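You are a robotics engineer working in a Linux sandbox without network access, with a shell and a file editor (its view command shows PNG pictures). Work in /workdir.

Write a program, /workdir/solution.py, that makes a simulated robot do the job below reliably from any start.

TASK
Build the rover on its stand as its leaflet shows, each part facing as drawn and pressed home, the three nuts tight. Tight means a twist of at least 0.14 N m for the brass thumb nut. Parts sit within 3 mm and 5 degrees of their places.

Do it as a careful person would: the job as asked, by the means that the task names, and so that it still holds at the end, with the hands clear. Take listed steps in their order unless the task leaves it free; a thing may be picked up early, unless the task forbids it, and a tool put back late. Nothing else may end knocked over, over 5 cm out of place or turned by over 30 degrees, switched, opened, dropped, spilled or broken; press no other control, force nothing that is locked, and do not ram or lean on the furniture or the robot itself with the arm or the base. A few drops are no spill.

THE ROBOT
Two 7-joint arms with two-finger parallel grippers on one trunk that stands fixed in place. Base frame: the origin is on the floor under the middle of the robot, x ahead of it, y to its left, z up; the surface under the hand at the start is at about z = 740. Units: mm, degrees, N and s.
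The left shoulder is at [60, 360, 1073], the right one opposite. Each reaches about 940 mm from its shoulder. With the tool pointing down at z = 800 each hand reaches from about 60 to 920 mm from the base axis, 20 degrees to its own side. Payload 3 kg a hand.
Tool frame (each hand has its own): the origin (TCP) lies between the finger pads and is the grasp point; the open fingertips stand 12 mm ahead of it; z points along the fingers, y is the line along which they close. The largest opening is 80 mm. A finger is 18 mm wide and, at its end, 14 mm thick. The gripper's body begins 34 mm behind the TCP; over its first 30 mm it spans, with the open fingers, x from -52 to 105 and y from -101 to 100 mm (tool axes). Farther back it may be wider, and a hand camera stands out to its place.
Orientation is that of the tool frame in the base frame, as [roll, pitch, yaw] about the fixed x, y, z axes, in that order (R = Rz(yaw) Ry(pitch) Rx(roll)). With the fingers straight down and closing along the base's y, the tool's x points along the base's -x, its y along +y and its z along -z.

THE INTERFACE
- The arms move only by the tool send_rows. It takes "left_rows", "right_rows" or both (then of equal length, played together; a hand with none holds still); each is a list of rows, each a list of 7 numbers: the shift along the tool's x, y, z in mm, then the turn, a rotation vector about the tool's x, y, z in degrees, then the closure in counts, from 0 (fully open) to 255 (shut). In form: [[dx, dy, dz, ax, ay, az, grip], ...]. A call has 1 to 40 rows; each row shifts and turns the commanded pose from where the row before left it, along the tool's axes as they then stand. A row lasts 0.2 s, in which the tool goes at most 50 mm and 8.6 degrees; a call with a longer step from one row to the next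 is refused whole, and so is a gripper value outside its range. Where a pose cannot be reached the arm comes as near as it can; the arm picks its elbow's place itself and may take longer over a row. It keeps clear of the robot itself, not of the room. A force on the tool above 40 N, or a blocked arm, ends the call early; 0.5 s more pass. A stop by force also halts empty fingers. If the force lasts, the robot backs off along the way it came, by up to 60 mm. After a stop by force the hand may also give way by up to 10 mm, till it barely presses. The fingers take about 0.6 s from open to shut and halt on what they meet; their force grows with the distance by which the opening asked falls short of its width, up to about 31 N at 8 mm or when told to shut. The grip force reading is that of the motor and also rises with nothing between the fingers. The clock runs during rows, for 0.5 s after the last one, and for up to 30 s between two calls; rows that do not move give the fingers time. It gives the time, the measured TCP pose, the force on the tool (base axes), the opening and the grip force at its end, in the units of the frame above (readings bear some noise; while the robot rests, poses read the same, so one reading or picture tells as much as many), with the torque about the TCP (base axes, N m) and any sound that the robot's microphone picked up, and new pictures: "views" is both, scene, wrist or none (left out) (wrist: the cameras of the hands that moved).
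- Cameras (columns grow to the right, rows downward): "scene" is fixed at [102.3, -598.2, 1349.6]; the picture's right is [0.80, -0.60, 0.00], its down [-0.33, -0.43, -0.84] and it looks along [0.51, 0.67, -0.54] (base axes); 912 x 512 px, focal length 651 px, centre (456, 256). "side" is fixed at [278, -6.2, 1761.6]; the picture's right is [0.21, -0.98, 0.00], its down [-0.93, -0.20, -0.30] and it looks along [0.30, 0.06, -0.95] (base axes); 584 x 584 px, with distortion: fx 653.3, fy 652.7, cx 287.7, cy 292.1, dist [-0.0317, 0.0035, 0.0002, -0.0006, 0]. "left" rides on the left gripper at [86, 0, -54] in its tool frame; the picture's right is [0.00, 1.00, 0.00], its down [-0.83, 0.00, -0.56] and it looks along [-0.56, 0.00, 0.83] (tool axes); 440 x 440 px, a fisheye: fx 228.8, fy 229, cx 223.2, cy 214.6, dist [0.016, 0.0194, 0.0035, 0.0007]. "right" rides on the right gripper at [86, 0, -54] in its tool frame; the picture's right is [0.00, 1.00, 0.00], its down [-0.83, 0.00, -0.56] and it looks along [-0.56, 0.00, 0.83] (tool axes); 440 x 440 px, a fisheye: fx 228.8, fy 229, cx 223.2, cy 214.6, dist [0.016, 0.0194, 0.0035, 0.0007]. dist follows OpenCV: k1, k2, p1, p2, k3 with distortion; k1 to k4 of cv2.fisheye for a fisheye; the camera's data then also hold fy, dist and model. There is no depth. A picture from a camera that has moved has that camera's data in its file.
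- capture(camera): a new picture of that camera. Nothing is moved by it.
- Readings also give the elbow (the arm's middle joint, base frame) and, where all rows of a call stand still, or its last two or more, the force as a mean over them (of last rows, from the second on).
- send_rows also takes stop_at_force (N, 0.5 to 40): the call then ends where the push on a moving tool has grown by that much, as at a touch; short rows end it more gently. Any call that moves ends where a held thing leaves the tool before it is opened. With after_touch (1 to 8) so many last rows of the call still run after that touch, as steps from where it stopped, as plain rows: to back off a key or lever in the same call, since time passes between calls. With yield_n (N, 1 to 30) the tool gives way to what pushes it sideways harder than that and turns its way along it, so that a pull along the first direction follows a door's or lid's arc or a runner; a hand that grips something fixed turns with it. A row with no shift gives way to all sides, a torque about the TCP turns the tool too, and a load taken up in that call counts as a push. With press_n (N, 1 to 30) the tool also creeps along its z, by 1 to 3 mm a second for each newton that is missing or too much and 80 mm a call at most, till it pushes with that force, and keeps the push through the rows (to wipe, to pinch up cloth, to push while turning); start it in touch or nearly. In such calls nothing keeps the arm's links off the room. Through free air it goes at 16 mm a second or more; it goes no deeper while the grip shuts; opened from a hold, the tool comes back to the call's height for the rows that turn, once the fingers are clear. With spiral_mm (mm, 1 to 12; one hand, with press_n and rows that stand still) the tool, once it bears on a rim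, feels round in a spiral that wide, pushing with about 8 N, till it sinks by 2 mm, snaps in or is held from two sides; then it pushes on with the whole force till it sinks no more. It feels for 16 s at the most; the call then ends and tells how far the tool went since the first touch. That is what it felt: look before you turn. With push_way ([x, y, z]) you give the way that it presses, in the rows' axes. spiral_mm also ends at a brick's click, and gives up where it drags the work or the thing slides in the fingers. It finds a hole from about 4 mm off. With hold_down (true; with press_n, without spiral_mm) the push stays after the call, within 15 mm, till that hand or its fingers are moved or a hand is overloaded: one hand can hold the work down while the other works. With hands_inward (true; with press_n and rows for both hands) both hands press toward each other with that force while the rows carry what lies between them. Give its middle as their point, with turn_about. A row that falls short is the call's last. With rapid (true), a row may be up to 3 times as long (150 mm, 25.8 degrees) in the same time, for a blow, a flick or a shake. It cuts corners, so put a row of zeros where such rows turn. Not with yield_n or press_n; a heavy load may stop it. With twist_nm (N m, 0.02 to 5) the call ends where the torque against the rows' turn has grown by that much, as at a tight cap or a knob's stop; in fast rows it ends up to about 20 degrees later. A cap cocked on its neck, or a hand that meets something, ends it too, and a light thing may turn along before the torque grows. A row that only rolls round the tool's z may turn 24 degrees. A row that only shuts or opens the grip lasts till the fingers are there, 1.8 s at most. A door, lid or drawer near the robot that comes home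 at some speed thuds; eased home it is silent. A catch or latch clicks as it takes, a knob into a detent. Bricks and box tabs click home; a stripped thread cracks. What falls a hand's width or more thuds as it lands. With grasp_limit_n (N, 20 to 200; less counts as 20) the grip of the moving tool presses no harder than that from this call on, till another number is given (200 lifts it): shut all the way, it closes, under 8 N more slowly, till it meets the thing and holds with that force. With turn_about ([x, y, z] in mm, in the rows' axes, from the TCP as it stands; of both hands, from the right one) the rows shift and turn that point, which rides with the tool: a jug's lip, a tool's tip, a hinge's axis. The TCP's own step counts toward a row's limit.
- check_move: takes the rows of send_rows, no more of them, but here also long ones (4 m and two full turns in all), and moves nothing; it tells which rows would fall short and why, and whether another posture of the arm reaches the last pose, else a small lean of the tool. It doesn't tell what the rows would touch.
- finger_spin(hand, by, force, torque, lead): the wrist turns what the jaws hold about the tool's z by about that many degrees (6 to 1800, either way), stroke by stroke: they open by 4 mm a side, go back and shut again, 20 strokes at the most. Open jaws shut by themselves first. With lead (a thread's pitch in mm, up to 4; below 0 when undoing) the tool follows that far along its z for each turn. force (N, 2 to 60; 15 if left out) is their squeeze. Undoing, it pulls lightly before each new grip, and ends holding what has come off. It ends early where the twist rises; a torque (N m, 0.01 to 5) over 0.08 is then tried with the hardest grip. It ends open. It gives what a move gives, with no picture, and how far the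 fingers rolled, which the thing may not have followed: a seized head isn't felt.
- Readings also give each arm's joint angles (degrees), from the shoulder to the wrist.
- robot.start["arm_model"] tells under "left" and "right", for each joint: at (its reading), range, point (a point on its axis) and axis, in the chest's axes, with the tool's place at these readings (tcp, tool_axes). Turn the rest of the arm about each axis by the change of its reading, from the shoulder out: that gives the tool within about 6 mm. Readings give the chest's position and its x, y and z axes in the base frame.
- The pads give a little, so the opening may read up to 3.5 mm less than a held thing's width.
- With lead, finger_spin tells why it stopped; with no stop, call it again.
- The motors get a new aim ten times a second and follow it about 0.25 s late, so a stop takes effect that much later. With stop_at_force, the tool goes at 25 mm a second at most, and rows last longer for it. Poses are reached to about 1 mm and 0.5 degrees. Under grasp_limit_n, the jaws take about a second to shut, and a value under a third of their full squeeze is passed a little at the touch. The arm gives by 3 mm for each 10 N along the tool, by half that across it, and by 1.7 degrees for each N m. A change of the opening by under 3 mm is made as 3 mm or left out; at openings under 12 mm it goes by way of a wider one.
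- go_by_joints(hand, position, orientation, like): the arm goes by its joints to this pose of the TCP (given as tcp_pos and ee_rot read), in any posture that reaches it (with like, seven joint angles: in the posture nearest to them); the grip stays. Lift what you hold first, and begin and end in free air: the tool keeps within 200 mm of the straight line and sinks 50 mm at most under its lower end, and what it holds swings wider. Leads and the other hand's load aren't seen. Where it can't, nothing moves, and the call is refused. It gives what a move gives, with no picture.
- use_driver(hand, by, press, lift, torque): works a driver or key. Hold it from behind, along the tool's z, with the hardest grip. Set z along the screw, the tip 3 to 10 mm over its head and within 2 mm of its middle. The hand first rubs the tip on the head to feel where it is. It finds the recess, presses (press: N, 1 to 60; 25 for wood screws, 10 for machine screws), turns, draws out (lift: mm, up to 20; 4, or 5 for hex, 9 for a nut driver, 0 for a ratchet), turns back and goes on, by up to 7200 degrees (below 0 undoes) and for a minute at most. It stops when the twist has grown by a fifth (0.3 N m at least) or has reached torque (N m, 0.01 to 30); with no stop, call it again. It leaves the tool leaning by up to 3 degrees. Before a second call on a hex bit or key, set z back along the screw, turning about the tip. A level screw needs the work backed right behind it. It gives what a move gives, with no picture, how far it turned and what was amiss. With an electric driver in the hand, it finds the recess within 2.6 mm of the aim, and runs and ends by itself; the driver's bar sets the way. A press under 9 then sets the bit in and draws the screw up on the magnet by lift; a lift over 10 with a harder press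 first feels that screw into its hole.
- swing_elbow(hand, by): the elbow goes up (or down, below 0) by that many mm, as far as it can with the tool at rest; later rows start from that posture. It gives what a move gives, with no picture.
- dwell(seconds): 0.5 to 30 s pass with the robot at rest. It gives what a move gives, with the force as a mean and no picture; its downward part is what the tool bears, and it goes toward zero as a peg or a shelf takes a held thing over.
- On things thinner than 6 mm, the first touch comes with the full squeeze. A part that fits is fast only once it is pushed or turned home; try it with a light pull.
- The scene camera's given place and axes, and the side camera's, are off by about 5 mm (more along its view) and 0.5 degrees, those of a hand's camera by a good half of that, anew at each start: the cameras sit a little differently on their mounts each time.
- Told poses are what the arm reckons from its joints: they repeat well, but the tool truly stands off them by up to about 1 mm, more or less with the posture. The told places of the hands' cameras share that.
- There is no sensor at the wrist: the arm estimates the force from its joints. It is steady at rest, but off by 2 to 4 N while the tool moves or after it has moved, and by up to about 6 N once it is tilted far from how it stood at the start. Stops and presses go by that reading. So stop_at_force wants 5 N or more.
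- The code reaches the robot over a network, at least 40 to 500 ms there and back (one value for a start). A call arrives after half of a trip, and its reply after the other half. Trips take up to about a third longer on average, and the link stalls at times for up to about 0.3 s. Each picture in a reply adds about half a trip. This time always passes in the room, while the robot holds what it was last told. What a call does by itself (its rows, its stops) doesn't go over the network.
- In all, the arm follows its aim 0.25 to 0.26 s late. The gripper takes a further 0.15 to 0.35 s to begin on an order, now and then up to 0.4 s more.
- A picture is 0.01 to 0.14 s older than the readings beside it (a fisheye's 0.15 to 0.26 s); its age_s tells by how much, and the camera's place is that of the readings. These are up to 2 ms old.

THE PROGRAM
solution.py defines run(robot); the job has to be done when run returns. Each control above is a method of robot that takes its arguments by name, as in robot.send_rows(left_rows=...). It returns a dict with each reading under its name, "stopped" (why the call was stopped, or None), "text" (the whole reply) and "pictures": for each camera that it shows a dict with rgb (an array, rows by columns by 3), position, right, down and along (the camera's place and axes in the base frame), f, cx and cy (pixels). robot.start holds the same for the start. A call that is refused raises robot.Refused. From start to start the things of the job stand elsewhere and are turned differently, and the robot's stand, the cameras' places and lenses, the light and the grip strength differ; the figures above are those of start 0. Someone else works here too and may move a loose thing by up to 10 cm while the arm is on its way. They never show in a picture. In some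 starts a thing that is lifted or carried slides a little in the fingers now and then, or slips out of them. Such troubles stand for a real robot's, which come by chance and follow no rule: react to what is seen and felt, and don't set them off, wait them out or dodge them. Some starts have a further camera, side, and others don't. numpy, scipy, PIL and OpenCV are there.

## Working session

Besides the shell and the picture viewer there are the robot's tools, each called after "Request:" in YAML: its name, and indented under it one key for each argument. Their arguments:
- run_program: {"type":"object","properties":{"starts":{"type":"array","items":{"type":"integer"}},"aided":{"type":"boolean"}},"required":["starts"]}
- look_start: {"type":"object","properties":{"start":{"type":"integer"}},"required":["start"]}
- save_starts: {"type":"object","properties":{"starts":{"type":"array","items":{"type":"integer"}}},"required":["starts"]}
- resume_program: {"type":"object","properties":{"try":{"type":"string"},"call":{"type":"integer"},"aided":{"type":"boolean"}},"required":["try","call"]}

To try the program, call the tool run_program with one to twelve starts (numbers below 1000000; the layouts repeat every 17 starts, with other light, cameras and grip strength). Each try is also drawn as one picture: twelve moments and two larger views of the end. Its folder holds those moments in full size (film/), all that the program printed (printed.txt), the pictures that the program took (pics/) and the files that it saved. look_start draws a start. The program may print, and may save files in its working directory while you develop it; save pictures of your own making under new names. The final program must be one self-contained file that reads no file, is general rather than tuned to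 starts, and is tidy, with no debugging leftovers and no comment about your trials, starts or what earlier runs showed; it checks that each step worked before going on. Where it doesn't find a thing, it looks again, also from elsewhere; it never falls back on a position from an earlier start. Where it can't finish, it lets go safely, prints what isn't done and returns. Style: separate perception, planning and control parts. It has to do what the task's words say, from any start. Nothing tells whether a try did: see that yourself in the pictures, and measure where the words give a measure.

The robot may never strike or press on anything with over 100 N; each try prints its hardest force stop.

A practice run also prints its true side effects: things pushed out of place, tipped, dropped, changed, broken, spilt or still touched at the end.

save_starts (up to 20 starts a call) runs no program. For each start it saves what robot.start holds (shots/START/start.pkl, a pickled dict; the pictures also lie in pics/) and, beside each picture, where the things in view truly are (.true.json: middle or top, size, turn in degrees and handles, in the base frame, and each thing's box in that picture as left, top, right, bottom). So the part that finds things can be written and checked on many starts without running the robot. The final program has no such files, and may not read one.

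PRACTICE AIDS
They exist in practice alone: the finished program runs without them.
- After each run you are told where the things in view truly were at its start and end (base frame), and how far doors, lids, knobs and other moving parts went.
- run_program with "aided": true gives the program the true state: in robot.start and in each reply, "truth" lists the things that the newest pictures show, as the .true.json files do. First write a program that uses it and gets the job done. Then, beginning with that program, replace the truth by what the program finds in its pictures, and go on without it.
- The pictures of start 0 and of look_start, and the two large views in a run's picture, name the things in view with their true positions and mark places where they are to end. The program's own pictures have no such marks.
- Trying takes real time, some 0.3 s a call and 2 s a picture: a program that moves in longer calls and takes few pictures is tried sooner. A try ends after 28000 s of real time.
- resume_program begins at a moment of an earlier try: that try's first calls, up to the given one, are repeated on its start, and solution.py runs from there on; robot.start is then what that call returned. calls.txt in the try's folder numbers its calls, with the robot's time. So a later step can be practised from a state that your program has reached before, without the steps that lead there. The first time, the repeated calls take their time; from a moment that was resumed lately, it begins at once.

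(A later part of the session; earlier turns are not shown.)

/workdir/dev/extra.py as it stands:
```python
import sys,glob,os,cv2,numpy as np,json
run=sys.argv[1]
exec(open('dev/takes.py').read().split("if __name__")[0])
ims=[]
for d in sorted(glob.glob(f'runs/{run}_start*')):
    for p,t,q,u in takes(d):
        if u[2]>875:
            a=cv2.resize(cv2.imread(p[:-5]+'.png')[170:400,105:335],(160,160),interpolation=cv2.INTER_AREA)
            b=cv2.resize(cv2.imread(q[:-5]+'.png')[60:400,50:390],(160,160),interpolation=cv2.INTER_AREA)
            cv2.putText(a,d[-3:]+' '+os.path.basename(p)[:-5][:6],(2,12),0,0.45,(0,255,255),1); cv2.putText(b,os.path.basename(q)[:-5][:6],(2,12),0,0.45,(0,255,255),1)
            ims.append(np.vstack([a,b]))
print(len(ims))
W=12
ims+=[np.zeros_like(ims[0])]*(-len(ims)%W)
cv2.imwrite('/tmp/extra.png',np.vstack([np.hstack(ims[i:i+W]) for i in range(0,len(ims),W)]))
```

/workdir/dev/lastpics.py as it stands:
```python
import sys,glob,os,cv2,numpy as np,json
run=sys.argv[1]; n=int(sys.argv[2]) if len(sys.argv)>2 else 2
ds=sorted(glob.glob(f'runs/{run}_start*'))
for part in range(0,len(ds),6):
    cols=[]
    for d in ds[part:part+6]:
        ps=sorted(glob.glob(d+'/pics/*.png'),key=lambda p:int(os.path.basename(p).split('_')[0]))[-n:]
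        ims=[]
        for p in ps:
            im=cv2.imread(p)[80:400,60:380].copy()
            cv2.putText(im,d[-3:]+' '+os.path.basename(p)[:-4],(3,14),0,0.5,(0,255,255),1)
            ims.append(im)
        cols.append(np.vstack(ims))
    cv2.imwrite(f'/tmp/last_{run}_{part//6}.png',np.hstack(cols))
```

Request:
run_program:
  starts: [251,252,253,254,255,256,257,258,259,260]

```text
start 251: the program ran to its end; ended at 1526 s after 984 calls; force stops 0; side effects: none; picture: runs/028_start251/film.png
truly, at the start (base frame, mm): controller deck middle [722.0, 299.0, 750.0], turned -37.0 degrees; spacer sleeve middle [591.0, -221.0, 754.0], turned -106.0 degrees; spacer sleeve middle [789.0, 9.0, 754.0], turned 161.0 degrees; spacer sleeve middle [500.0, -71.0, 754.0], turned 106.0 degrees; yellow gear motor middle [691.0, 149.0, 751.0], turned 109.0 degrees; rover wheel middle [606.0, 195.0, 771.0], turned 0.0 degrees; battery middle [540.0, 153.0, 747.0], turned -84.0 degrees; blue gear motor middle [458.0, 60.0, 751.0], turned -21.0 degrees; rover wheel middle [606.0, -135.0, 771.0], turned -180.0 degrees; battery middle [509.0, 225.0, 747.0], turned -65.0 degrees; brass thumb nut middle [731.0, -126.0, 748.0], turned 90.0 degrees; brass thumb nut middle [673.0, -219.0, 748.0], turned 46.0 degrees; brass thumb nut middle [665.0, -171.0, 748.0], turned -91.0 degrees; driver module middle [801.0, -77.0, 750.0], turned 100.0 degrees; radio module middle [828.0, -254.0, 760.0], turned -40.0 degrees; range sensor middle [764.0, -178.0, 754.0], turned -17.0 degrees
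truly, at the end (base frame, mm): controller deck middle [696.0, 30.0, 808.0], turned -91.0 degrees; spacer sleeve middle [656.0, 72.0, 784.0], turned -55.0 degrees; spacer sleeve middle [656.0, -10.0, 784.0], turned 77.0 degrees; spacer sleeve middle [738.0, 30.0, 784.0], turned 120.0 degrees; yellow gear motor middle [724.0, 68.0, 781.0], turned -90.0 degrees; rover wheel middle [744.0, 93.0, 781.0], turned 180.0 degrees; battery middle [640.0, 30.0, 779.0], turned -91.0 degrees; blue gear motor middle [724.0, -8.0, 781.0], turned -91.0 degrees; rover wheel middle [743.0, -33.0, 781.0], turned 0.0 degrees; battery middle [672.0, 30.0, 779.0], turned -90.0 degrees; brass thumb nut middle [738.0, 30.0, 809.0], turned 112.0 degrees; brass thumb nut middle [656.0, 71.0, 809.0], turned 61.0 degrees; brass thumb nut middle [656.0, -11.0, 809.0], turned -3.0 degrees; driver module middle [708.0, 63.0, 812.0], turned -92.0 degrees; radio module middle [707.0, -3.0, 821.0], turned -91.0 degrees; range sensor middle [651.0, 31.0, 816.0], turned -91.0 degrees

start 252: the program ran to its end; ended at 1590 s after 989 calls; force stops 0; side effects: none; picture: runs/028_start252/film.png
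truly, at the start (base frame, mm): controller deck middle [725.0, 208.0, 750.0], turned 160.0 degrees; spacer sleeve middle [539.0, 26.0, 754.0], turned -2.0 degrees; spacer sleeve middle [590.0, -328.0, 754.0], turned 111.0 degrees; spacer sleeve middle [468.0, -196.0, 754.0], turned 44.0 degrees; yellow gear motor middle [508.0, -40.0, 751.0], turned 179.0 degrees; rover wheel middle [606.0, 95.0, 771.0], turned 0.0 degrees; battery middle [562.0, 176.0, 747.0], turned -67.0 degrees; blue gear motor middle [561.0, -164.0, 751.0], turned 169.0 degrees; rover wheel middle [606.0, -235.0, 771.0], turned -180.0 degrees; battery middle [500.0, 213.0, 747.0], turned -72.0 degrees; brass thumb nut middle [508.0, -254.0, 748.0], turned 169.0 degrees; brass thumb nut middle [796.0, -239.0, 748.0], turned -69.0 degrees; brass thumb nut middle [633.0, -190.0, 748.0], turned -133.0 degrees; driver module middle [684.0, 53.0, 750.0], turned -30.0 degrees; radio module middle [702.0, -324.0, 760.0], turned -53.0 degrees; range sensor middle [754.0, -245.0, 754.0], turned 93.0 degrees
truly, at the end (base frame, mm): controller deck middle [696.0, -69.0, 808.0], turned -90.0 degrees; spacer sleeve middle [738.0, -69.0, 784.0], turned -19.0 degrees; spacer sleeve middle [656.0, -29.0, 784.0], turned 173.0 degrees; spacer sleeve middle [656.0, -111.0, 784.0], turned 81.0 degrees; yellow gear motor middle [724.0, -31.0, 781.0], turned -90.0 degrees; rover wheel middle [744.0, -6.0, 781.0], turned -180.0 degrees; battery middle [640.0, -70.0, 779.0], turned -89.0 degrees; blue gear motor middle [725.0, -107.0, 781.0], turned -90.0 degrees; rover wheel middle [745.0, -132.0, 781.0], turned -180.0 degrees; battery middle [672.0, -69.0, 779.0], turned -89.0 degrees; brass thumb nut middle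 [656.0, -29.0, 809.0], turned -131.0 degrees; brass thumb nut middle [738.0, -69.0, 809.0], turned -30.0 degrees; brass thumb nut middle [657.0, -111.0, 809.0], turned -149.0 degrees; driver module middle [708.0, -36.0, 812.0], turned -90.0 degrees; radio module middle [708.0, -102.0, 821.0], turned -90.0 degrees; range sensor middle [651.0, -69.0, 816.0], turned -90.0 degrees

start 253: the program ran to its end; ended at 1403 s after 975 calls; force stops 0; side effects: none; picture: runs/028_start253/film.png
truly, at the start (base frame, mm): controller deck middle [728.0, 73.0, 750.0], turned 3.0 degrees; spacer sleeve middle [585.0, -165.0, 754.0], turned 140.0 degrees; spacer sleeve middle [723.0, 167.0, 754.0], turned -151.0 degrees; spacer sleeve middle [482.0, -146.0, 754.0], turned -47.0 degrees; yellow gear motor middle [482.0, 244.0, 751.0], turned 69.0 degrees; rover wheel middle [606.0, 95.0, 771.0], turned 0.0 degrees; battery middle [620.0, 242.0, 747.0], turned -124.0 degrees; blue gear motor middle [708.0, -307.0, 751.0], turned 45.0 degrees; rover wheel middle [606.0, -235.0, 771.0], turned -180.0 degrees; battery middle [545.0, 177.0, 747.0], turned -130.0 degrees; brass thumb nut middle [788.0, -200.0, 748.0], turned 97.0 degrees; brass thumb nut middle [556.0, -344.0, 748.0], turned -106.0 degrees; brass thumb nut middle [533.0, -239.0, 748.0], turned 69.0 degrees; driver module middle [476.0, -89.0, 750.0], turned 64.0 degrees; radio module middle [530.0, -178.0, 760.0], turned -124.0 degrees; range sensor middle [578.0, -288.0, 754.0], turned -156.0 degrees
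truly, at the end (base frame, mm): controller deck middle [696.0, -69.0, 808.0], turned -90.0 degrees; spacer sleeve middle [738.0, -69.0, 784.0], turned 117.0 degrees; spacer sleeve middle [655.0, -29.0, 784.0], turned 153.0 degrees; spacer sleeve middle [656.0, -111.0, 784.0], turned -151.0 degrees; yellow gear motor middle [724.0, -31.0, 781.0], turned -89.0 degrees; rover wheel middle [744.0, -6.0, 781.0], turned -180.0 degrees; battery middle [640.0, -70.0, 779.0], turned -90.0 degrees; blue gear motor middle [725.0, -107.0, 781.0], turned -90.0 degrees; rover wheel middle [745.0, -132.0, 781.0], turned -180.0 degrees; battery middle [672.0, -70.0, 779.0], turned -89.0 degrees; brass thumb nut middle [738.0, -69.0, 809.0], turned -180.0 degrees; brass thumb nut middle [656.0, -29.0, 809.0], turned -57.0 degrees; brass thumb nut middle [657.0, -111.0, 809.0], turned 7.0 degrees; driver module middle [708.0, -36.0, 812.0], turned -90.0 degrees; radio module middle [708.0, -102.0, 821.0], turned -88.0 degrees; range sensor middle [651.0, -70.0, 816.0], turned -89.0 degrees

start 254: the program ran to its end; ended at 1687 s after 1191 calls; force stops 0; side effects: none; picture: runs/028_start254/film.png
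truly, at the start (base frame, mm): controller deck middle [745.0, 257.0, 750.0], turned -91.0 degrees; spacer sleeve middle [448.0, -89.0, 754.0], turned -75.0 degrees; spacer sleeve middle [667.0, -119.0, 754.0], turned 112.0 degrees; spacer sleeve middle [600.0, -62.0, 754.0], turned 107.0 degrees; yellow gear motor middle [687.0, 356.0, 751.0], turned -101.0 degrees; rover wheel middle [606.0, 195.0, 771.0], turned 0.0 degrees; battery middle [578.0, 320.0, 747.0], turned -85.0 degrees; blue gear motor middle [735.0, -175.0, 751.0], turned -51.0 degrees; rover wheel middle [606.0, -135.0, 771.0], turned -180.0 degrees; battery middle [517.0, 319.0, 747.0], turned -82.0 degrees; brass thumb nut middle [591.0, 140.0, 748.0], turned 161.0 degrees; brass thumb nut middle [734.0, -103.0, 748.0], turned 87.0 degrees; brass thumb nut middle [642.0, -201.0, 748.0], turned 174.0 degrees; driver module middle [522.0, -18.0, 750.0], turned 39.0 degrees; radio module middle [535.0, -227.0, 760.0], turned 166.0 degrees; range sensor middle [857.0, -186.0, 754.0], turned -70.0 degrees
truly, at the end (base frame, mm): controller deck middle [696.0, 30.0, 808.0], turned -89.0 degrees; spacer sleeve middle [656.0, -11.0, 784.0], turned -170.0 degrees; spacer sleeve middle [656.0, 71.0, 784.0], turned 154.0 degrees; spacer sleeve middle [738.0, 30.0, 784.0], turned 142.0 degrees; yellow gear motor middle [724.0, 69.0, 781.0], turned -89.0 degrees; rover wheel middle [744.0, 94.0, 781.0], turned -180.0 degrees; battery middle [640.0, 30.0, 779.0], turned -89.0 degrees; blue gear motor middle [725.0, -7.0, 781.0], turned -90.0 degrees; rover wheel middle [745.0, -32.0, 781.0], turned 0.0 degrees; battery middle [672.0, 30.0, 779.0], turned -90.0 degrees; brass thumb nut middle [657.0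, -11.0, 809.0], turned 161.0 degrees; brass thumb nut middle [738.0, 31.0, 809.0], turned 107.0 degrees; brass thumb nut middle [656.0, 71.0, 809.0], turned 59.0 degrees; driver module middle [708.0, 63.0, 812.0], turned -90.0 degrees; radio module middle [709.0, -3.0, 821.0], turned -89.0 degrees; range sensor middle [651.0, 30.0, 816.0], turned -90.0 degrees

start 255: the program ran to its end; ended at 1355 s after 963 calls; force stops 0; side effects: none; picture: runs/028_start255/film.png
truly, at the start (base frame, mm): controller deck middle [740.0, 272.0, 750.0], turned -91.0 degrees; spacer sleeve middle [620.0, -192.0, 754.0], turned -126.0 degrees; spacer sleeve middle [525.0, 17.0, 754.0], turned -173.0 degrees; spacer sleeve middle [548.0, 172.0, 754.0], turned 18.0 degrees; yellow gear motor middle [613.0, 308.0, 751.0], turned 98.0 degrees; rover wheel middle [606.0, 195.0, 771.0], turned 0.0 degrees; battery middle [539.0, 302.0, 747.0], turned -74.0 degrees; blue gear motor middle [493.0, -108.0, 751.0], turned -42.0 degrees; rover wheel middle [606.0, -135.0, 771.0], turned -180.0 degrees; battery middle [475.0, 159.0, 747.0], turned -117.0 degrees; brass thumb nut middle [751.0, -111.0, 748.0], turned -59.0 degrees; brass thumb nut middle [491.0, -251.0, 748.0], turned 114.0 degrees; brass thumb nut middle [685.0, -128.0, 748.0], turned -168.0 degrees; driver module middle [757.0, -258.0, 750.0], turned -96.0 degrees; radio module middle [574.0, -77.0, 760.0], turned 115.0 degrees; range sensor middle [518.0, 90.0, 754.0], turned -136.0 degrees
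truly, at the end (base frame, mm): controller deck middle [696.0, 31.0, 808.0], turned -90.0 degrees; spacer sleeve middle [656.0, 72.0, 784.0], turned -105.0 degrees; spacer sleeve middle [738.0, 31.0, 784.0], turned -155.0 degrees; spacer sleeve middle [656.0, -11.0, 784.0], turned 46.0 degrees; yellow gear motor middle [724.0, 69.0, 781.0], turned -89.0 degrees; rover wheel middle [743.0, 94.0, 781.0], turned -180.0 degrees; battery middle [672.0, 30.0, 779.0], turned -90.0 degrees; blue gear motor middle [724.0, -7.0, 781.0], turned -89.0 degrees; rover wheel middle [744.0, -32.0, 781.0], turned -180.0 degrees; battery middle [640.0, 30.0, 779.0], turned -90.0 degrees; brass thumb nut middle [656.0, 71.0, 809.0], turned 42.0 degrees; brass thumb nut middle [656.0, -11.0, 809.0], turned 163.0 degrees; brass thumb nut middle [738.0, 31.0, 809.0], turned -154.0 degrees; driver module middle [708.0, 64.0, 812.0], turned -90.0 degrees; radio module middle [708.0, -2.0, 821.0], turned -90.0 degrees; range sensor middle [651.0, 30.0, 816.0], turned -90.0 degrees

start 256: the program ran to its end; ended at 2110 s after 1255 calls; force stops 0; side effects: none; picture: runs/028_start256/film.png
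truly, at the start (base frame, mm): controller deck middle [761.0, 223.0, 750.0], turned -100.0 degrees; spacer sleeve middle [503.0, -288.0, 754.0], turned 176.0 degrees; spacer sleeve middle [550.0, -4.0, 754.0], turned 4.0 degrees; spacer sleeve middle [673.0, -216.0, 754.0], turned 2.0 degrees; yellow gear motor middle [693.0, 110.0, 751.0], turned 1.0 degrees; rover wheel middle [606.0, 145.0, 771.0], turned 0.0 degrees; battery middle [657.0, 275.0, 747.0], turned -79.0 degrees; blue gear motor middle [644.0, -261.0, 751.0], turned 89.0 degrees; rover wheel middle [606.0, -185.0, 771.0], turned -180.0 degrees; battery middle [478.0, 233.0, 747.0], turned -76.0 degrees; brass thumb nut middle [511.0, -236.0, 748.0], turned -13.0 degrees; brass thumb nut middle [468.0, 70.0, 748.0], turned 155.0 degrees; brass thumb nut middle [665.0, -130.0, 748.0], turned 97.0 degrees; driver module middle [737.0, -193.0, 750.0], turned 143.0 degrees; radio module middle [497.0, -63.0, 760.0], turned 65.0 degrees; range sensor middle [840.0, -276.0, 754.0], turned 108.0 degrees
truly, at the end (base frame, mm): controller deck middle [696.0, -19.0, 808.0], turned -90.0 degrees; spacer sleeve middle [656.0, -61.0, 784.0], turned 52.0 degrees; spacer sleeve middle [738.0, -19.0, 784.0], turned -2.0 degrees; spacer sleeve middle [656.0, 22.0, 784.0], turned 67.0 degrees; yellow gear motor middle [724.0, 19.0, 781.0], turned -90.0 degrees; rover wheel middle [744.0, 44.0, 781.0], turned 180.0 degrees; battery middle [640.0, -20.0, 779.0], turned -90.0 degrees; blue gear motor middle [724.0, -57.0, 781.0], turned -90.0 degrees; rover wheel middle [745.0, -82.0, 781.0], turned -180.0 degrees; battery middle [672.0, -19.0, 779.0], turned -90.0 degrees; brass thumb nut middle [657.0, -61.0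, 809.0], turned 24.0 degrees; brass thumb nut middle [738.0, -19.0, 809.0], turned 160.0 degrees; brass thumb nut middle [656.0, 21.0, 809.0], turned 86.0 degrees; driver module middle [708.0, 14.0, 812.0], turned -90.0 degrees; radio module middle [708.0, -52.0, 821.0], turned -90.0 degrees; range sensor middle [651.0, -19.0, 816.0], turned -90.0 degrees

start 257: the program ran to its end; ended at 2070 s after 1267 calls; force stops 0; side effects: none; picture: runs/028_start257/film.png
truly, at the start (base frame, mm): controller deck middle [844.0, 175.0, 750.0], turned 173.0 degrees; spacer sleeve middle [799.0, 83.0, 754.0], turned 175.0 degrees; spacer sleeve middle [641.0, -123.0, 754.0], turned -46.0 degrees; spacer sleeve middle [805.0, -231.0, 754.0], turned -3.0 degrees; yellow gear motor middle [607.0, 165.0, 751.0], turned -86.0 degrees; rover wheel middle [706.0, 145.0, 771.0], turned 0.0 degrees; battery middle [678.0, 252.0, 747.0], turned -101.0 degrees; blue gear motor middle [784.0, -126.0, 751.0], turned 72.0 degrees; rover wheel middle [706.0, -185.0, 771.0], turned -180.0 degrees; battery middle [583.0, 258.0, 747.0], turned -110.0 degrees; brass thumb nut middle [605.0, -235.0, 748.0], turned -30.0 degrees; brass thumb nut middle [615.0, 24.0, 748.0], turned 51.0 degrees; brass thumb nut middle [691.0, 79.0, 748.0], turned -8.0 degrees; driver module middle [870.0, -122.0, 750.0], turned 104.0 degrees; radio module middle [704.0, -132.0, 760.0], turned -137.0 degrees; range sensor middle [829.0, -300.0, 754.0], turned -139.0 degrees
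truly, at the end (base frame, mm): controller deck middle [796.0, -20.0, 808.0], turned -89.0 degrees; spacer sleeve middle [756.0, 21.0, 784.0], turned 154.0 degrees; spacer sleeve middle [838.0, -19.0, 784.0], turned 49.0 degrees; spacer sleeve middle [756.0, -60.0, 784.0], turned 52.0 degrees; yellow gear motor middle [824.0, 19.0, 781.0], turned -89.0 degrees; rover wheel middle [844.0, 44.0, 781.0], turned -179.0 degrees; battery middle [740.0, -20.0, 779.0], turned -90.0 degrees; blue gear motor middle [824.0, -57.0, 781.0], turned -89.0 degrees; rover wheel middle [845.0, -82.0, 781.0], turned 1.0 degrees; battery middle [772.0, -20.0, 779.0], turned -88.0 degrees; brass thumb nut middle [838.0, -19.0, 809.0], turned -104.0 degrees; brass thumb nut middle [756.0, 21.0, 809.0], turned 28.0 degrees; brass thumb nut middle [756.0, -61.0, 809.0], turned 8.0 degrees; driver module middle [808.0, 13.0, 812.0], turned -89.0 degrees; radio module middle [809.0, -53.0, 821.0], turned -90.0 degrees; range sensor middle [751.0, -20.0, 816.0], turned -89.0 degrees

start 258: the program ran to its end; ended at 1356 s after 966 calls; force stops 0; side effects: none; picture: runs/028_start258/film.png
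truly, at the start (base frame, mm): controller deck middle [766.0, 197.0, 750.0], turned 109.0 degrees; spacer sleeve middle [539.0, -133.0, 754.0], turned -3.0 degrees; spacer sleeve middle [594.0, -91.0, 754.0], turned -38.0 degrees; spacer sleeve middle [723.0, -154.0, 754.0], turned 165.0 degrees; yellow gear motor middle [637.0, 233.0, 751.0], turned -78.0 degrees; rover wheel middle [656.0, 95.0, 771.0], turned 0.0 degrees; battery middle [664.0, 155.0, 747.0], turned -73.0 degrees; blue gear motor middle [575.0, -12.0, 751.0], turned -152.0 degrees; rover wheel middle [656.0, -235.0, 771.0], turned -180.0 degrees; battery middle [551.0, 195.0, 747.0], turned -97.0 degrees; brass thumb nut middle [556.0, 79.0, 748.0], turned 156.0 degrees; brass thumb nut middle [524.0, -192.0, 748.0], turned -92.0 degrees; brass thumb nut middle [678.0, -330.0, 748.0], turned -107.0 degrees; driver module middle [768.0, -202.0, 750.0], turned 128.0 degrees; radio module middle [799.0, -326.0, 760.0], turned 70.0 degrees; range sensor middle [769.0, 77.0, 754.0], turned -89.0 degrees
truly, at the end (base frame, mm): controller deck middle [746.0, -69.0, 808.0], turned -90.0 degrees; spacer sleeve middle [788.0, -69.0, 784.0], turned 131.0 degrees; spacer sleeve middle [706.0, -28.0, 784.0], turned -66.0 degrees; spacer sleeve middle [706.0, -110.0, 784.0], turned 173.0 degrees; yellow gear motor middle [774.0, -31.0, 781.0], turned -90.0 degrees; rover wheel middle [794.0, -6.0, 781.0], turned -180.0 degrees; battery middle [690.0, -70.0, 779.0], turned -89.0 degrees; blue gear motor middle [774.0, -107.0, 781.0], turned -89.0 degrees; rover wheel middle [794.0, -132.0, 781.0], turned -180.0 degrees; battery middle [722.0, -69.0, 779.0], turned -90.0 degrees; brass thumb nut middle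 [788.0, -69.0, 809.0], turned 164.0 degrees; brass thumb nut middle [706.0, -110.0, 809.0], turned -30.0 degrees; brass thumb nut middle [706.0, -28.0, 809.0], turned -78.0 degrees; driver module middle [758.0, -36.0, 812.0], turned -90.0 degrees; radio module middle [758.0, -102.0, 821.0], turned -90.0 degrees; range sensor middle [701.0, -69.0, 816.0], turned -90.0 degrees

start 259: the program ran to its end; ended at 1384 s after 923 calls; force stops 0; side effects: none; picture: runs/028_start259/film.png
truly, at the start (base frame, mm): controller deck middle [746.0, 104.0, 750.0], turned -93.0 degrees; spacer sleeve middle [559.0, -194.0, 754.0], turned 42.0 degrees; spacer sleeve middle [758.0, 4.0, 754.0], turned -19.0 degrees; spacer sleeve middle [600.0, -226.0, 754.0], turned 104.0 degrees; yellow gear motor middle [621.0, 144.0, 751.0], turned -86.0 degrees; rover wheel middle [606.0, 45.0, 771.0], turned 0.0 degrees; battery middle [534.0, 177.0, 747.0], turned -106.0 degrees; blue gear motor middle [764.0, -275.0, 751.0], turned -132.0 degrees; rover wheel middle [606.0, -285.0, 771.0], turned -180.0 degrees; battery middle [472.0, 27.0, 747.0], turned -118.0 degrees; brass thumb nut middle [661.0, -231.0, 748.0], turned -120.0 degrees; brass thumb nut middle [563.0, -367.0, 748.0], turned 174.0 degrees; brass thumb nut middle [540.0, -68.0, 748.0], turned 34.0 degrees; driver module middle [771.0, -378.0, 750.0], turned -169.0 degrees; radio module middle [493.0, -312.0, 760.0], turned -162.0 degrees; range sensor middle [536.0, -232.0, 754.0], turned 11.0 degrees
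truly, at the end (base frame, mm): controller deck middle [695.0, -119.0, 808.0], turned -90.0 degrees; spacer sleeve middle [738.0, -119.0, 784.0], turned 25.0 degrees; spacer sleeve middle [656.0, -161.0, 784.0], turned 45.0 degrees; spacer sleeve middle [655.0, -79.0, 784.0], turned 139.0 degrees; yellow gear motor middle [724.0, -81.0, 781.0], turned -90.0 degrees; rover wheel middle [743.0, -56.0, 781.0], turned 1.0 degrees; battery middle [672.0, -120.0, 779.0], turned -89.0 degrees; blue gear motor middle [724.0, -157.0, 781.0], turned -90.0 degrees; rover wheel middle [744.0, -182.0, 781.0], turned 1.0 degrees; battery middle [640.0, -120.0, 779.0], turned -90.0 degrees; brass thumb nut middle [656.0, -161.0, 809.0], turned -121.0 degrees; brass thumb nut middle [656.0, -79.0, 809.0], turned -131.0 degrees; brass thumb nut middle [738.0, -119.0, 809.0], turned 50.0 degrees; driver module middle [707.0, -86.0, 812.0], turned -90.0 degrees; radio module middle [707.0, -152.0, 821.0], turned -90.0 degrees; range sensor middle [650.0, -120.0, 816.0], turned -90.0 degrees

start 260: the program ran to its end; ended at 1621 s after 1028 calls; force stops 0; side effects: none; picture: runs/028_start260/film.png
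truly, at the start (base frame, mm): controller deck middle [790.0, 195.0, 750.0], turned 132.0 degrees; spacer sleeve middle [793.0, -158.0, 754.0], turned 127.0 degrees; spacer sleeve middle [554.0, -69.0, 754.0], turned -155.0 degrees; spacer sleeve middle [634.0, 36.0, 754.0], turned 171.0 degrees; yellow gear motor middle [695.0, 33.0, 751.0], turned -108.0 degrees; rover wheel middle [656.0, 95.0, 771.0], turned 0.0 degrees; battery middle [607.0, 177.0, 747.0], turned -117.0 degrees; blue gear motor middle [822.0, -338.0, 751.0], turned -80.0 degrees; rover wheel middle [656.0, -235.0, 771.0], turned -180.0 degrees; battery middle [532.0, 172.0, 747.0], turned -109.0 degrees; brass thumb nut middle [590.0, -240.0, 748.0], turned 28.0 degrees; brass thumb nut middle [546.0, 62.0, 748.0], turned 73.0 degrees; brass thumb nut middle [500.0, -122.0, 748.0], turned -57.0 degrees; driver module middle [631.0, -173.0, 750.0], turned 106.0 degrees; radio module middle [654.0, -334.0, 760.0], turned -20.0 degrees; range sensor middle [848.0, 23.0, 754.0], turned 108.0 degrees
truly, at the end (base frame, mm): controller deck middle [746.0, -70.0, 808.0], turned -90.0 degrees; spacer sleeve middle [707.0, -110.0, 784.0], turned 91.0 degrees; spacer sleeve middle [706.0, -29.0, 784.0], turned 178.0 degrees; spacer sleeve middle [788.0, -70.0, 784.0], turned -173.0 degrees; yellow gear motor middle [774.0, -31.0, 781.0], turned -90.0 degrees; rover wheel middle [794.0, -6.0, 781.0], turned -180.0 degrees; battery middle [690.0, -70.0, 779.0], turned -90.0 degrees; blue gear motor middle [775.0, -107.0, 781.0], turned -90.0 degrees; rover wheel middle [795.0, -132.0, 781.0], turned -180.0 degrees; battery middle [722.0, -70.0, 779.0], turned -90.0 degrees; brass thumb nut middle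 [707.0, -111.0, 809.0], turned -48.0 degrees; brass thumb nut middle [788.0, -69.0, 809.0], turned 41.0 degrees; brass thumb nut middle [706.0, -29.0, 809.0], turned -144.0 degrees; driver module middle [759.0, -37.0, 812.0], turned -90.0 degrees; radio module middle [759.0, -103.0, 821.0], turned -90.0 degrees; range sensor middle [701.0, -69.0, 816.0], turned -89.0 degrees
```

```bash
cd /workdir && cp solution.py solution_028.py && wc -c runs/028_start*/printed.txt; python3 dev/takes.py 028; python3 dev/extra.py 028; python3 dev/hubs.py 028 "{251:(680,30),252:(680,-70),253:(680,-70),254:(680,30),255:(680,30),256:(680,-20),257:(780,-20),258:(730,-70),259:(680,-120),260:(730,-70)}"; python3 dev/lastpics.py 028 1; ls -la /tmp/extra.png /tmp/hubs.png /tmp/last_028_*
```

```text
0 runs/028_start251/printed.txt
0 runs/028_start252/printed.txt
0 runs/028_start253/printed.txt
0 runs/028_start254/printed.txt
0 runs/028_start255/printed.txt
0 runs/028_start256/printed.txt
0 runs/028_start257/printed.txt
0 runs/028_start258/printed.txt
0 runs/028_start259/printed.txt
0 runs/028_start260/printed.txt
0 total
runs/028_start251 18
runs/028_start252 18
runs/028_start253 17
runs/028_start254 22
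runs/028_start255 19
runs/028_start256 25
runs/028_start257 21
runs/028_start258 18
runs/028_start259 17
runs/028_start260 18
23
-rw-r--r-- 1 agent agent 1725548 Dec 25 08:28 /tmp/extra.png
-rw-r--r-- 1 agent agent  482532 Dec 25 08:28 /tmp/hubs.png
-rw-r--r-- 1 agent agent  904239 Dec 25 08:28 /tmp/last_028_0.png
-rw-r--r-- 1 agent agent  618017 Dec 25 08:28 /tmp/last_028_1.png
```

View /tmp/extra.png

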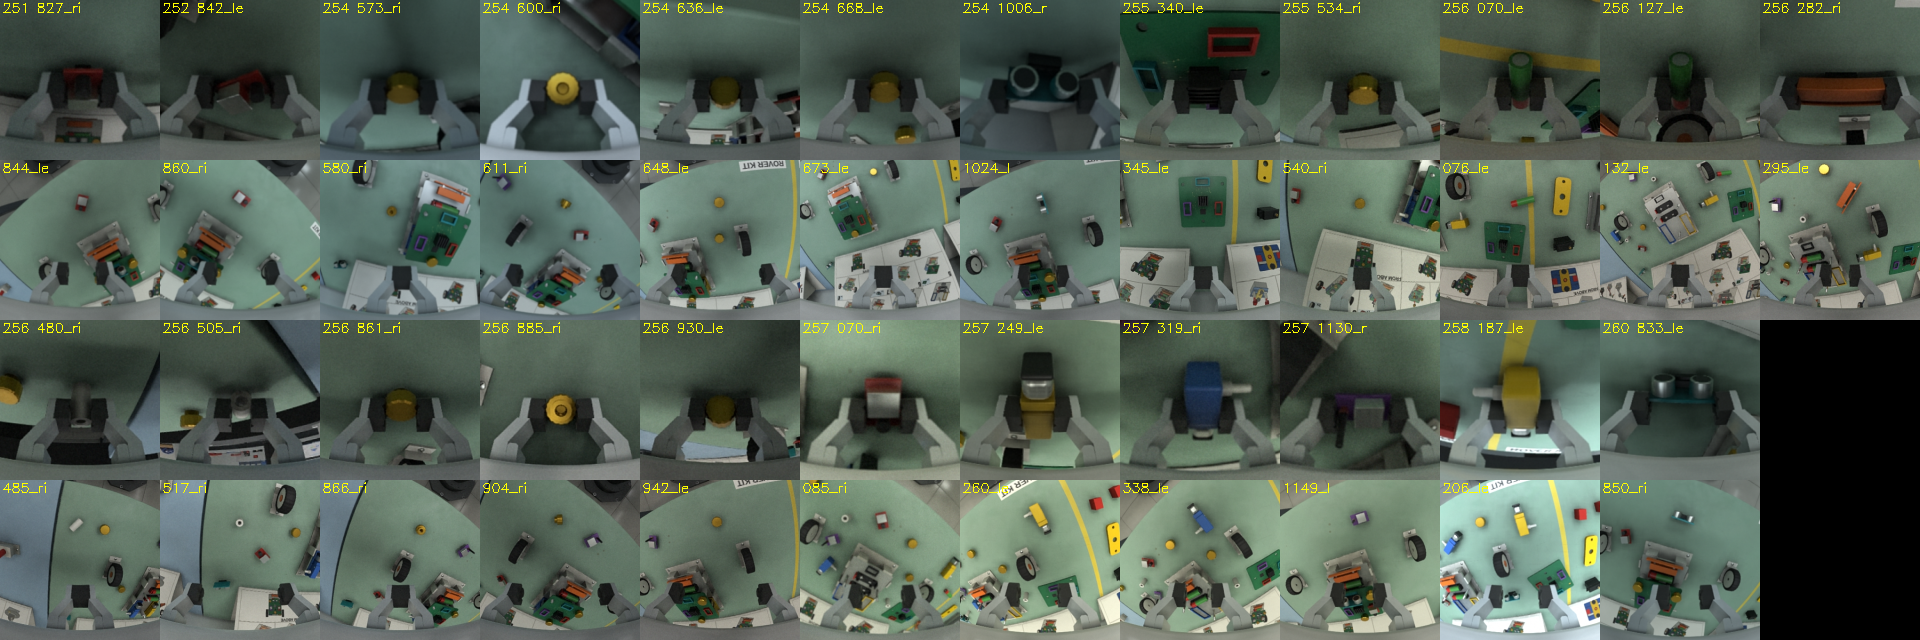

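View /tmp/hubs.png

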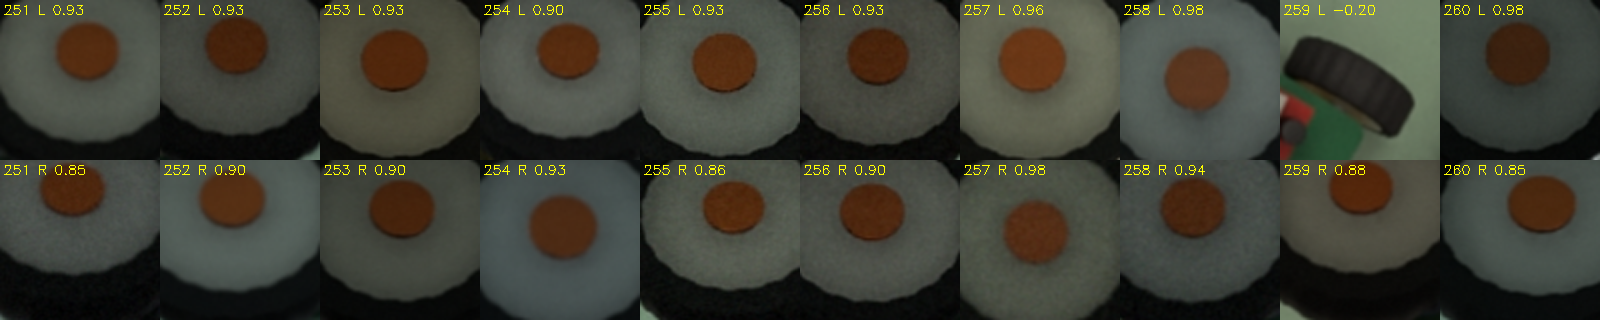

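View /tmp/last_028_0.png

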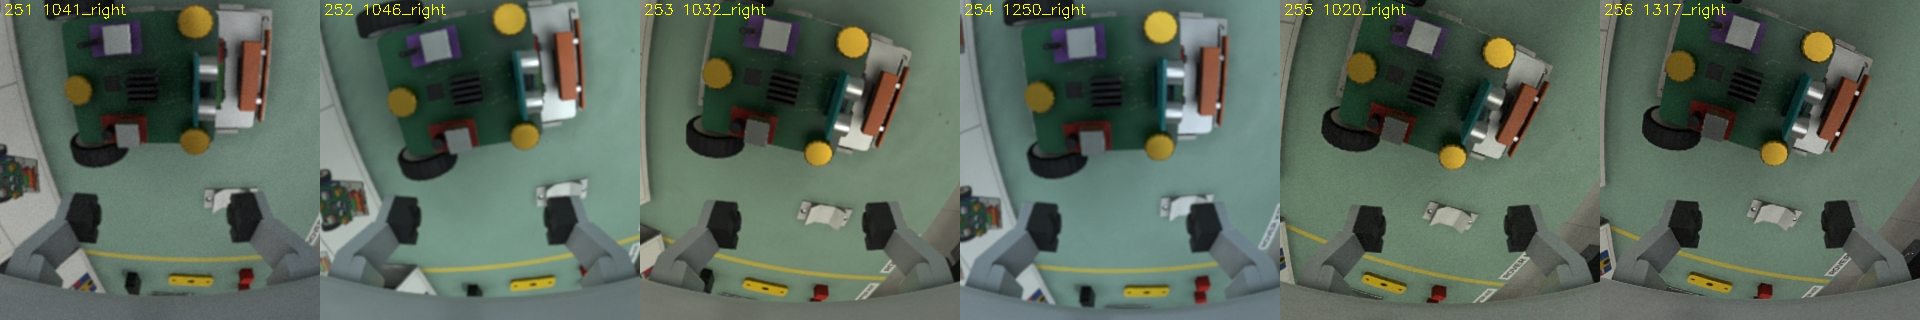

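View /tmp/last_028_1.png

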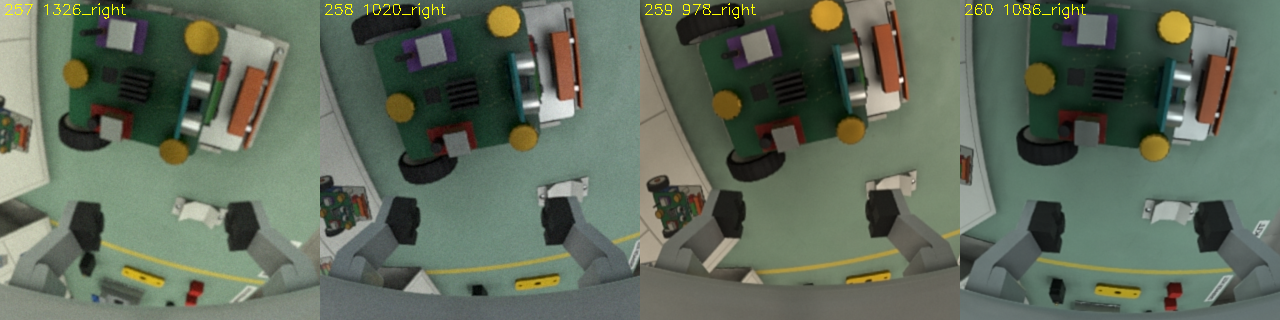

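```bash
cd /workdir && cat dev/extra.py; cat dev/takes.py; cat dev/hubs.py
```

```text
import sys,glob,os,cv2,numpy as np,json
run=sys.argv[1]
exec(open('dev/takes.py').read().split("if __name__")[0])
ims=[]
for d in sorted(glob.glob(f'runs/{run}_start*')):
    for p,t,q,u in takes(d):
        if u[2]>875:
            a=cv2.resize(cv2.imread(p[:-5]+'.png')[170:400,105:335],(160,160),interpolation=cv2.INTER_AREA)
            b=cv2.resize(cv2.imread(q[:-5]+'.png')[60:400,50:390],(160,160),interpolation=cv2.INTER_AREA)
            cv2.putText(a,d[-3:]+' '+os.path.basename(p)[:-5][:6],(2,12),0,0.45,(0,255,255),1); cv2.putText(b,os.path.basename(q)[:-5][:6],(2,12),0,0.45,(0,255,255),1)
            ims.append(np.vstack([a,b]))
print(len(ims))
W=12
ims+=[np.zeros_like(ims[0])]*(-len(ims)%W)
cv2.imwrite('/tmp/extra.png',np.vstack([np.hstack(ims[i:i+W]) for i in range(0,len(ims),W)]))
import sys,glob,os,cv2,numpy as np,json
run=sys.argv[1]
def tcp(j):
    R=np.array([j['right'],j['down'],j['along']]).T
    C=np.array([[0,1,0],[-.83,0,-.56],[-.56,0,.83]]).T
    T=R@np.linalg.inv(C)
    return np.array(j['position'])-T@[86,0,-54]
def takes(d):
    ps=sorted(glob.glob(d+'/pics/*.json'),key=lambda p:int(os.path.basename(p).split('_')[0]))
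    ps=[p for p in ps if 'left' in p or 'right' in p]
    T=[tcp(json.load(open(p))) for p in ps]
    return [(ps[i],T[i],ps[i+1],T[i+1]) for i in range(1,len(ps)-1) if np.linalg.norm(T[i]-T[i-1])<4 and T[i][2]<800]
if __name__=='__main__':
    for d in sorted(glob.glob(f'runs/{run}_start*')):
        tk=takes(d); print(d,len(tk))
        ims=[]
        for p,t,q,u in tk:
            col=[]
            for f in p,q:
                im=cv2.resize(cv2.imread(f[:-5]+'.png')[170:400,105:335],(80,80),interpolation=cv2.INTER_AREA); col.append(im)
            col=np.vstack(col); cv2.putText(col,os.path.basename(p)[:-5].replace('_','')[:5],(1,9),0,0.35,(0,255,255),1); ims.append(col)
        ims+=[np.zeros_like(ims[0])]*(25-len(ims))
        row=np.hstack(ims[:25]); cv2.putText(row,d[-3:],(1,155),0,0.5,(255,255,0),2)
        cv2.imwrite(f'/tmp/takes_{d[-3:]}.png',row)
    ds=sorted(glob.glob(f'runs/{run}_start*'))
    for k in range(0,len(ds),6):
        cv2.imwrite(f'/tmp/takes_{k//6}.png',np.vstack([cv2.imread(f'/tmp/takes_{d[-3:]}.png') for d in ds[k:k+6]]))
import sys,glob,os,cv2,numpy as np,json
run=sys.argv[1]
chassis=eval(sys.argv[2])
def project(j,p):
    d=np.array(p)-j['position']; v=np.array([d@j['right'],d@j['down'],d@j['along']])
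    if v[2]<10: return None
    K=np.array([[j['f'],0,j['cx']],[0,j['fy'],j['cy']],[0,0,1.]])
    return cv2.fisheye.projectPoints(v.reshape(1,1,3),np.zeros(3),np.zeros(3),K,np.array(j['dist'],float))[0].ravel()
cols=[]
for s,(cx,cy) in chassis.items():
    d=f'runs/{run}_start{s}'
    ps=sorted(glob.glob(d+'/pics/*.json'),key=lambda p:int(os.path.basename(p).split('_')[0]))
    col=[]
    for sense in (1,-1):
        best=None
        c=np.array([cx+64,cy+sense*72,781.])
        for p in ps[-16:]:
            j=json.load(open(p))
            if j.get('model')!='fisheye': continue
            uv=project(j,c)
            if uv is None or np.hypot(uv[0]-223,uv[1]-214)>200 or uv[1]>330: continue
            v=np.array(j['position'])-c; q=sense*v[1]/np.linalg.norm(v)
            if best is None or q>best[0]: best=(q,p,uv)
        q,p,uv=best
        im=cv2.getRectSubPix(cv2.imread(p[:-5]+'.png'),(80,80),tuple(map(float,uv)))
        im=cv2.resize(im,None,fx=2,fy=2,interpolation=cv2.INTER_CUBIC)
        cv2.putText(im,f'{s} {"L" if sense>0 else "R"} {q:.2f}',(3,14),0,0.45,(0,255,255),1)
        col.append(im)
    cols.append(np.vstack(col))
cv2.imwrite('/tmp/hubs.png',np.hstack(cols))
```

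View /workdir/runs/028_start259/film.png

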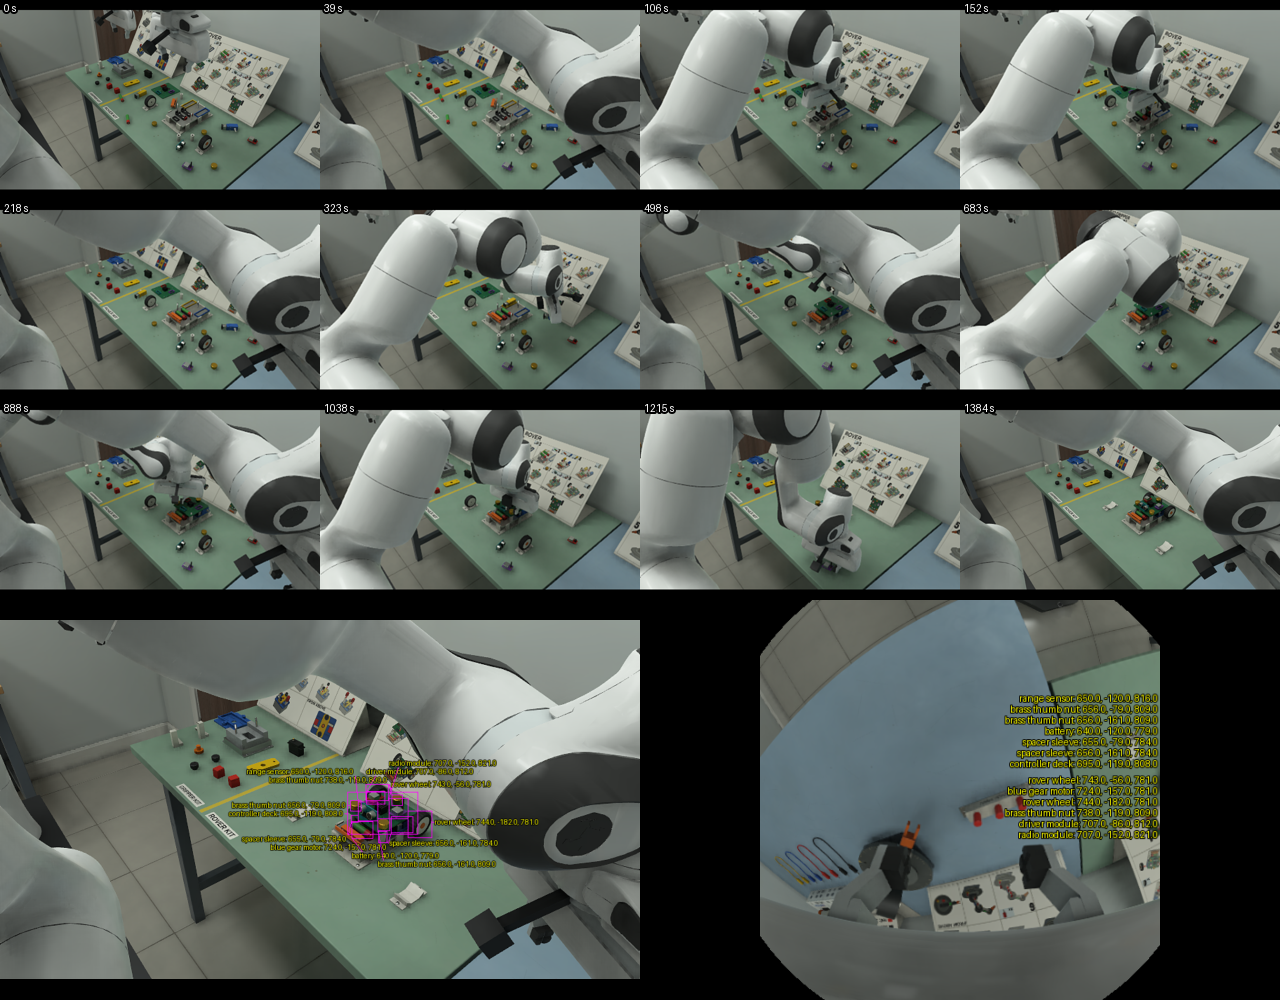

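```bash
cd /workdir && ls runs/028_start259/film | tail -20; ls runs/028_start259/pics | grep png | tail -30; cat dev/strip.py; tail -60 runs/028_start259/calls.txt | cut -c1-170
```

```text
00_0s.png
01_39s.png
02_106s.png
03_152s.png
04_218s.png
05_323s.png
06_498s.png
07_683s.png
08_888s.png
09_1038s.png
10_1215s.png
11_1384s.png
808_right.png
812_right.png
816_right.png
819_right.png
825_right.png
840_right.png
846_right.png
851_right.png
854_right.png
860_right.png
874_right.png
880_right.png
884_right.png
890_right.png
894_right.png
898_right.png
902_right.png
908_right.png
924_right.png
928_right.png
932_right.png
934_right.png
940_right.png
944_right.png
947_right.png
953_right.png
969_right.png
973_right.png
976_right.png
978_right.png
import sys,glob,os,cv2,numpy as np,json
sys.path.insert(0,'dev')
d,a,b=sys.argv[1],int(sys.argv[2]),int(sys.argv[3]); S=int(sys.argv[4]) if len(sys.argv)>4 else 240
def tcp(j):
    R=np.array([j['right'],j['down'],j['along']]).T
    C=np.array([[0,1,0],[-.83,0,-.56],[-.56,0,.83]]).T
    T=R@np.linalg.inv(C)
    return np.array(j['position'])-T@[86,0,-54],T[:,2]
ps=sorted(glob.glob('runs/'+d+'/pics/*.png'),key=lambda p:int(os.path.basename(p).split('_')[0]))
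ims=[]
for p in ps:
    n=int(os.path.basename(p).split('_')[0])
    if a<=n<=b:
        im=cv2.resize(cv2.imread(p)[40:400,40:400],(S,S),interpolation=cv2.INTER_AREA); t,z=tcp(json.load(open(p[:-4]+'.json')))
        cv2.putText(im,os.path.basename(p)[:-4][:6]+' %d %d %d t%d'%(*t,np.degrees(np.arccos(-z[2]/np.linalg.norm(z)))),(3,14),0,0.42,(0,255,255),1); ims.append(im)
W=1920//S
ims+=[np.zeros_like(ims[0])]*(-len(ims)%W)
cv2.imwrite('/tmp/strip.png',np.vstack([np.hstack(ims[i:i+W]) for i in range(0,len(ims),W)]))
print(len(ims))
864 1305.7 s send_rows
865 1308.7 s send_rows
866 1309.5 s send_rows
867 1310.4 s send_rows
868 1310.6 s capture
869 1313.3 s send_rows
870 1314.1 s send_rows
871 1315.0 s send_rows
872 1315.2 s capture
873 1319.7 s send_rows
874 1320.5 s send_rows
875 1321.4 s send_rows
876 1321.5 s capture
877 1324.1 s send_rows
878 1324.3 s capture
879 1326.9 s send_rows
880 1327.8 s send_rows
881 1328.8 s send_rows
882 1329.9 s send_rows
883 1330.7 s send_rows
884 1330.9 s capture
885 1332.4 s send_rows
886 1334.9 s send_rows
887 1335.8 s send_rows
888 1335.9 s capture
889 1338.2 s send_rows
890 1339.1 s send_rows
891 1339.2 s capture
892 1340.5 s send_rows
893 1341.5 s send_rows
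894 1343.0 s send_rows
895 1344.1 s send_rows
896 1345.0 s send_rows
897 1345.1 s capture
898 1347.5 s send_rows
899 1348.4 s send_rows
900 1349.5 s send_rows
901 1351.3 s send_rows
902 1352.6 s send_rows
903 1353.8 s send_rows
904 1355.3 s send_rows
905 1356.8 s send_rows
906 1358.0 s send_rows
907 1359.7 s send_rows
908 1360.6 s send_rows
909 1363.5 s send_rows
910 1364.4 s send_rows
911 1365.2 s send_rows
912 1365.3 s capture
913 1368.2 s send_rows
914 1369.1 s send_rows
915 1370.0 s send_rows
916 1370.2 s capture
917 1374.6 s send_rows
918 1375.5 s send_rows
919 1375.7 s capture
920 1378.4 s send_rows
921 1378.5 s capture
922 1382.9 s send_rows
923 1383.8 s send_rows
```

```bash
cd /workdir && python3 dev/strip.py 028_start259 880 980 320; cp /tmp/strip.png /tmp/s259.png
python3 dev/strip.py 028_start256 275 300 320; cp /tmp/strip.png /tmp/s256a.png
python3 dev/strip.py 028_start255 335 380 320; cp /tmp/strip.png /tmp/s255.png
python3 dev/takes.py 026; python3 dev/extra.py 026; cp /tmp/extra.png /tmp/extra026.png
```

```text
24
6
12
runs/026_start239 17
runs/026_start240 23
runs/026_start241 19
runs/026_start242 17
runs/026_start243 18
runs/026_start244 20
runs/026_start245 13
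runs/026_start246 19
runs/026_start247 21
runs/026_start248 20
runs/026_start249 19
runs/026_start250 25
29
```

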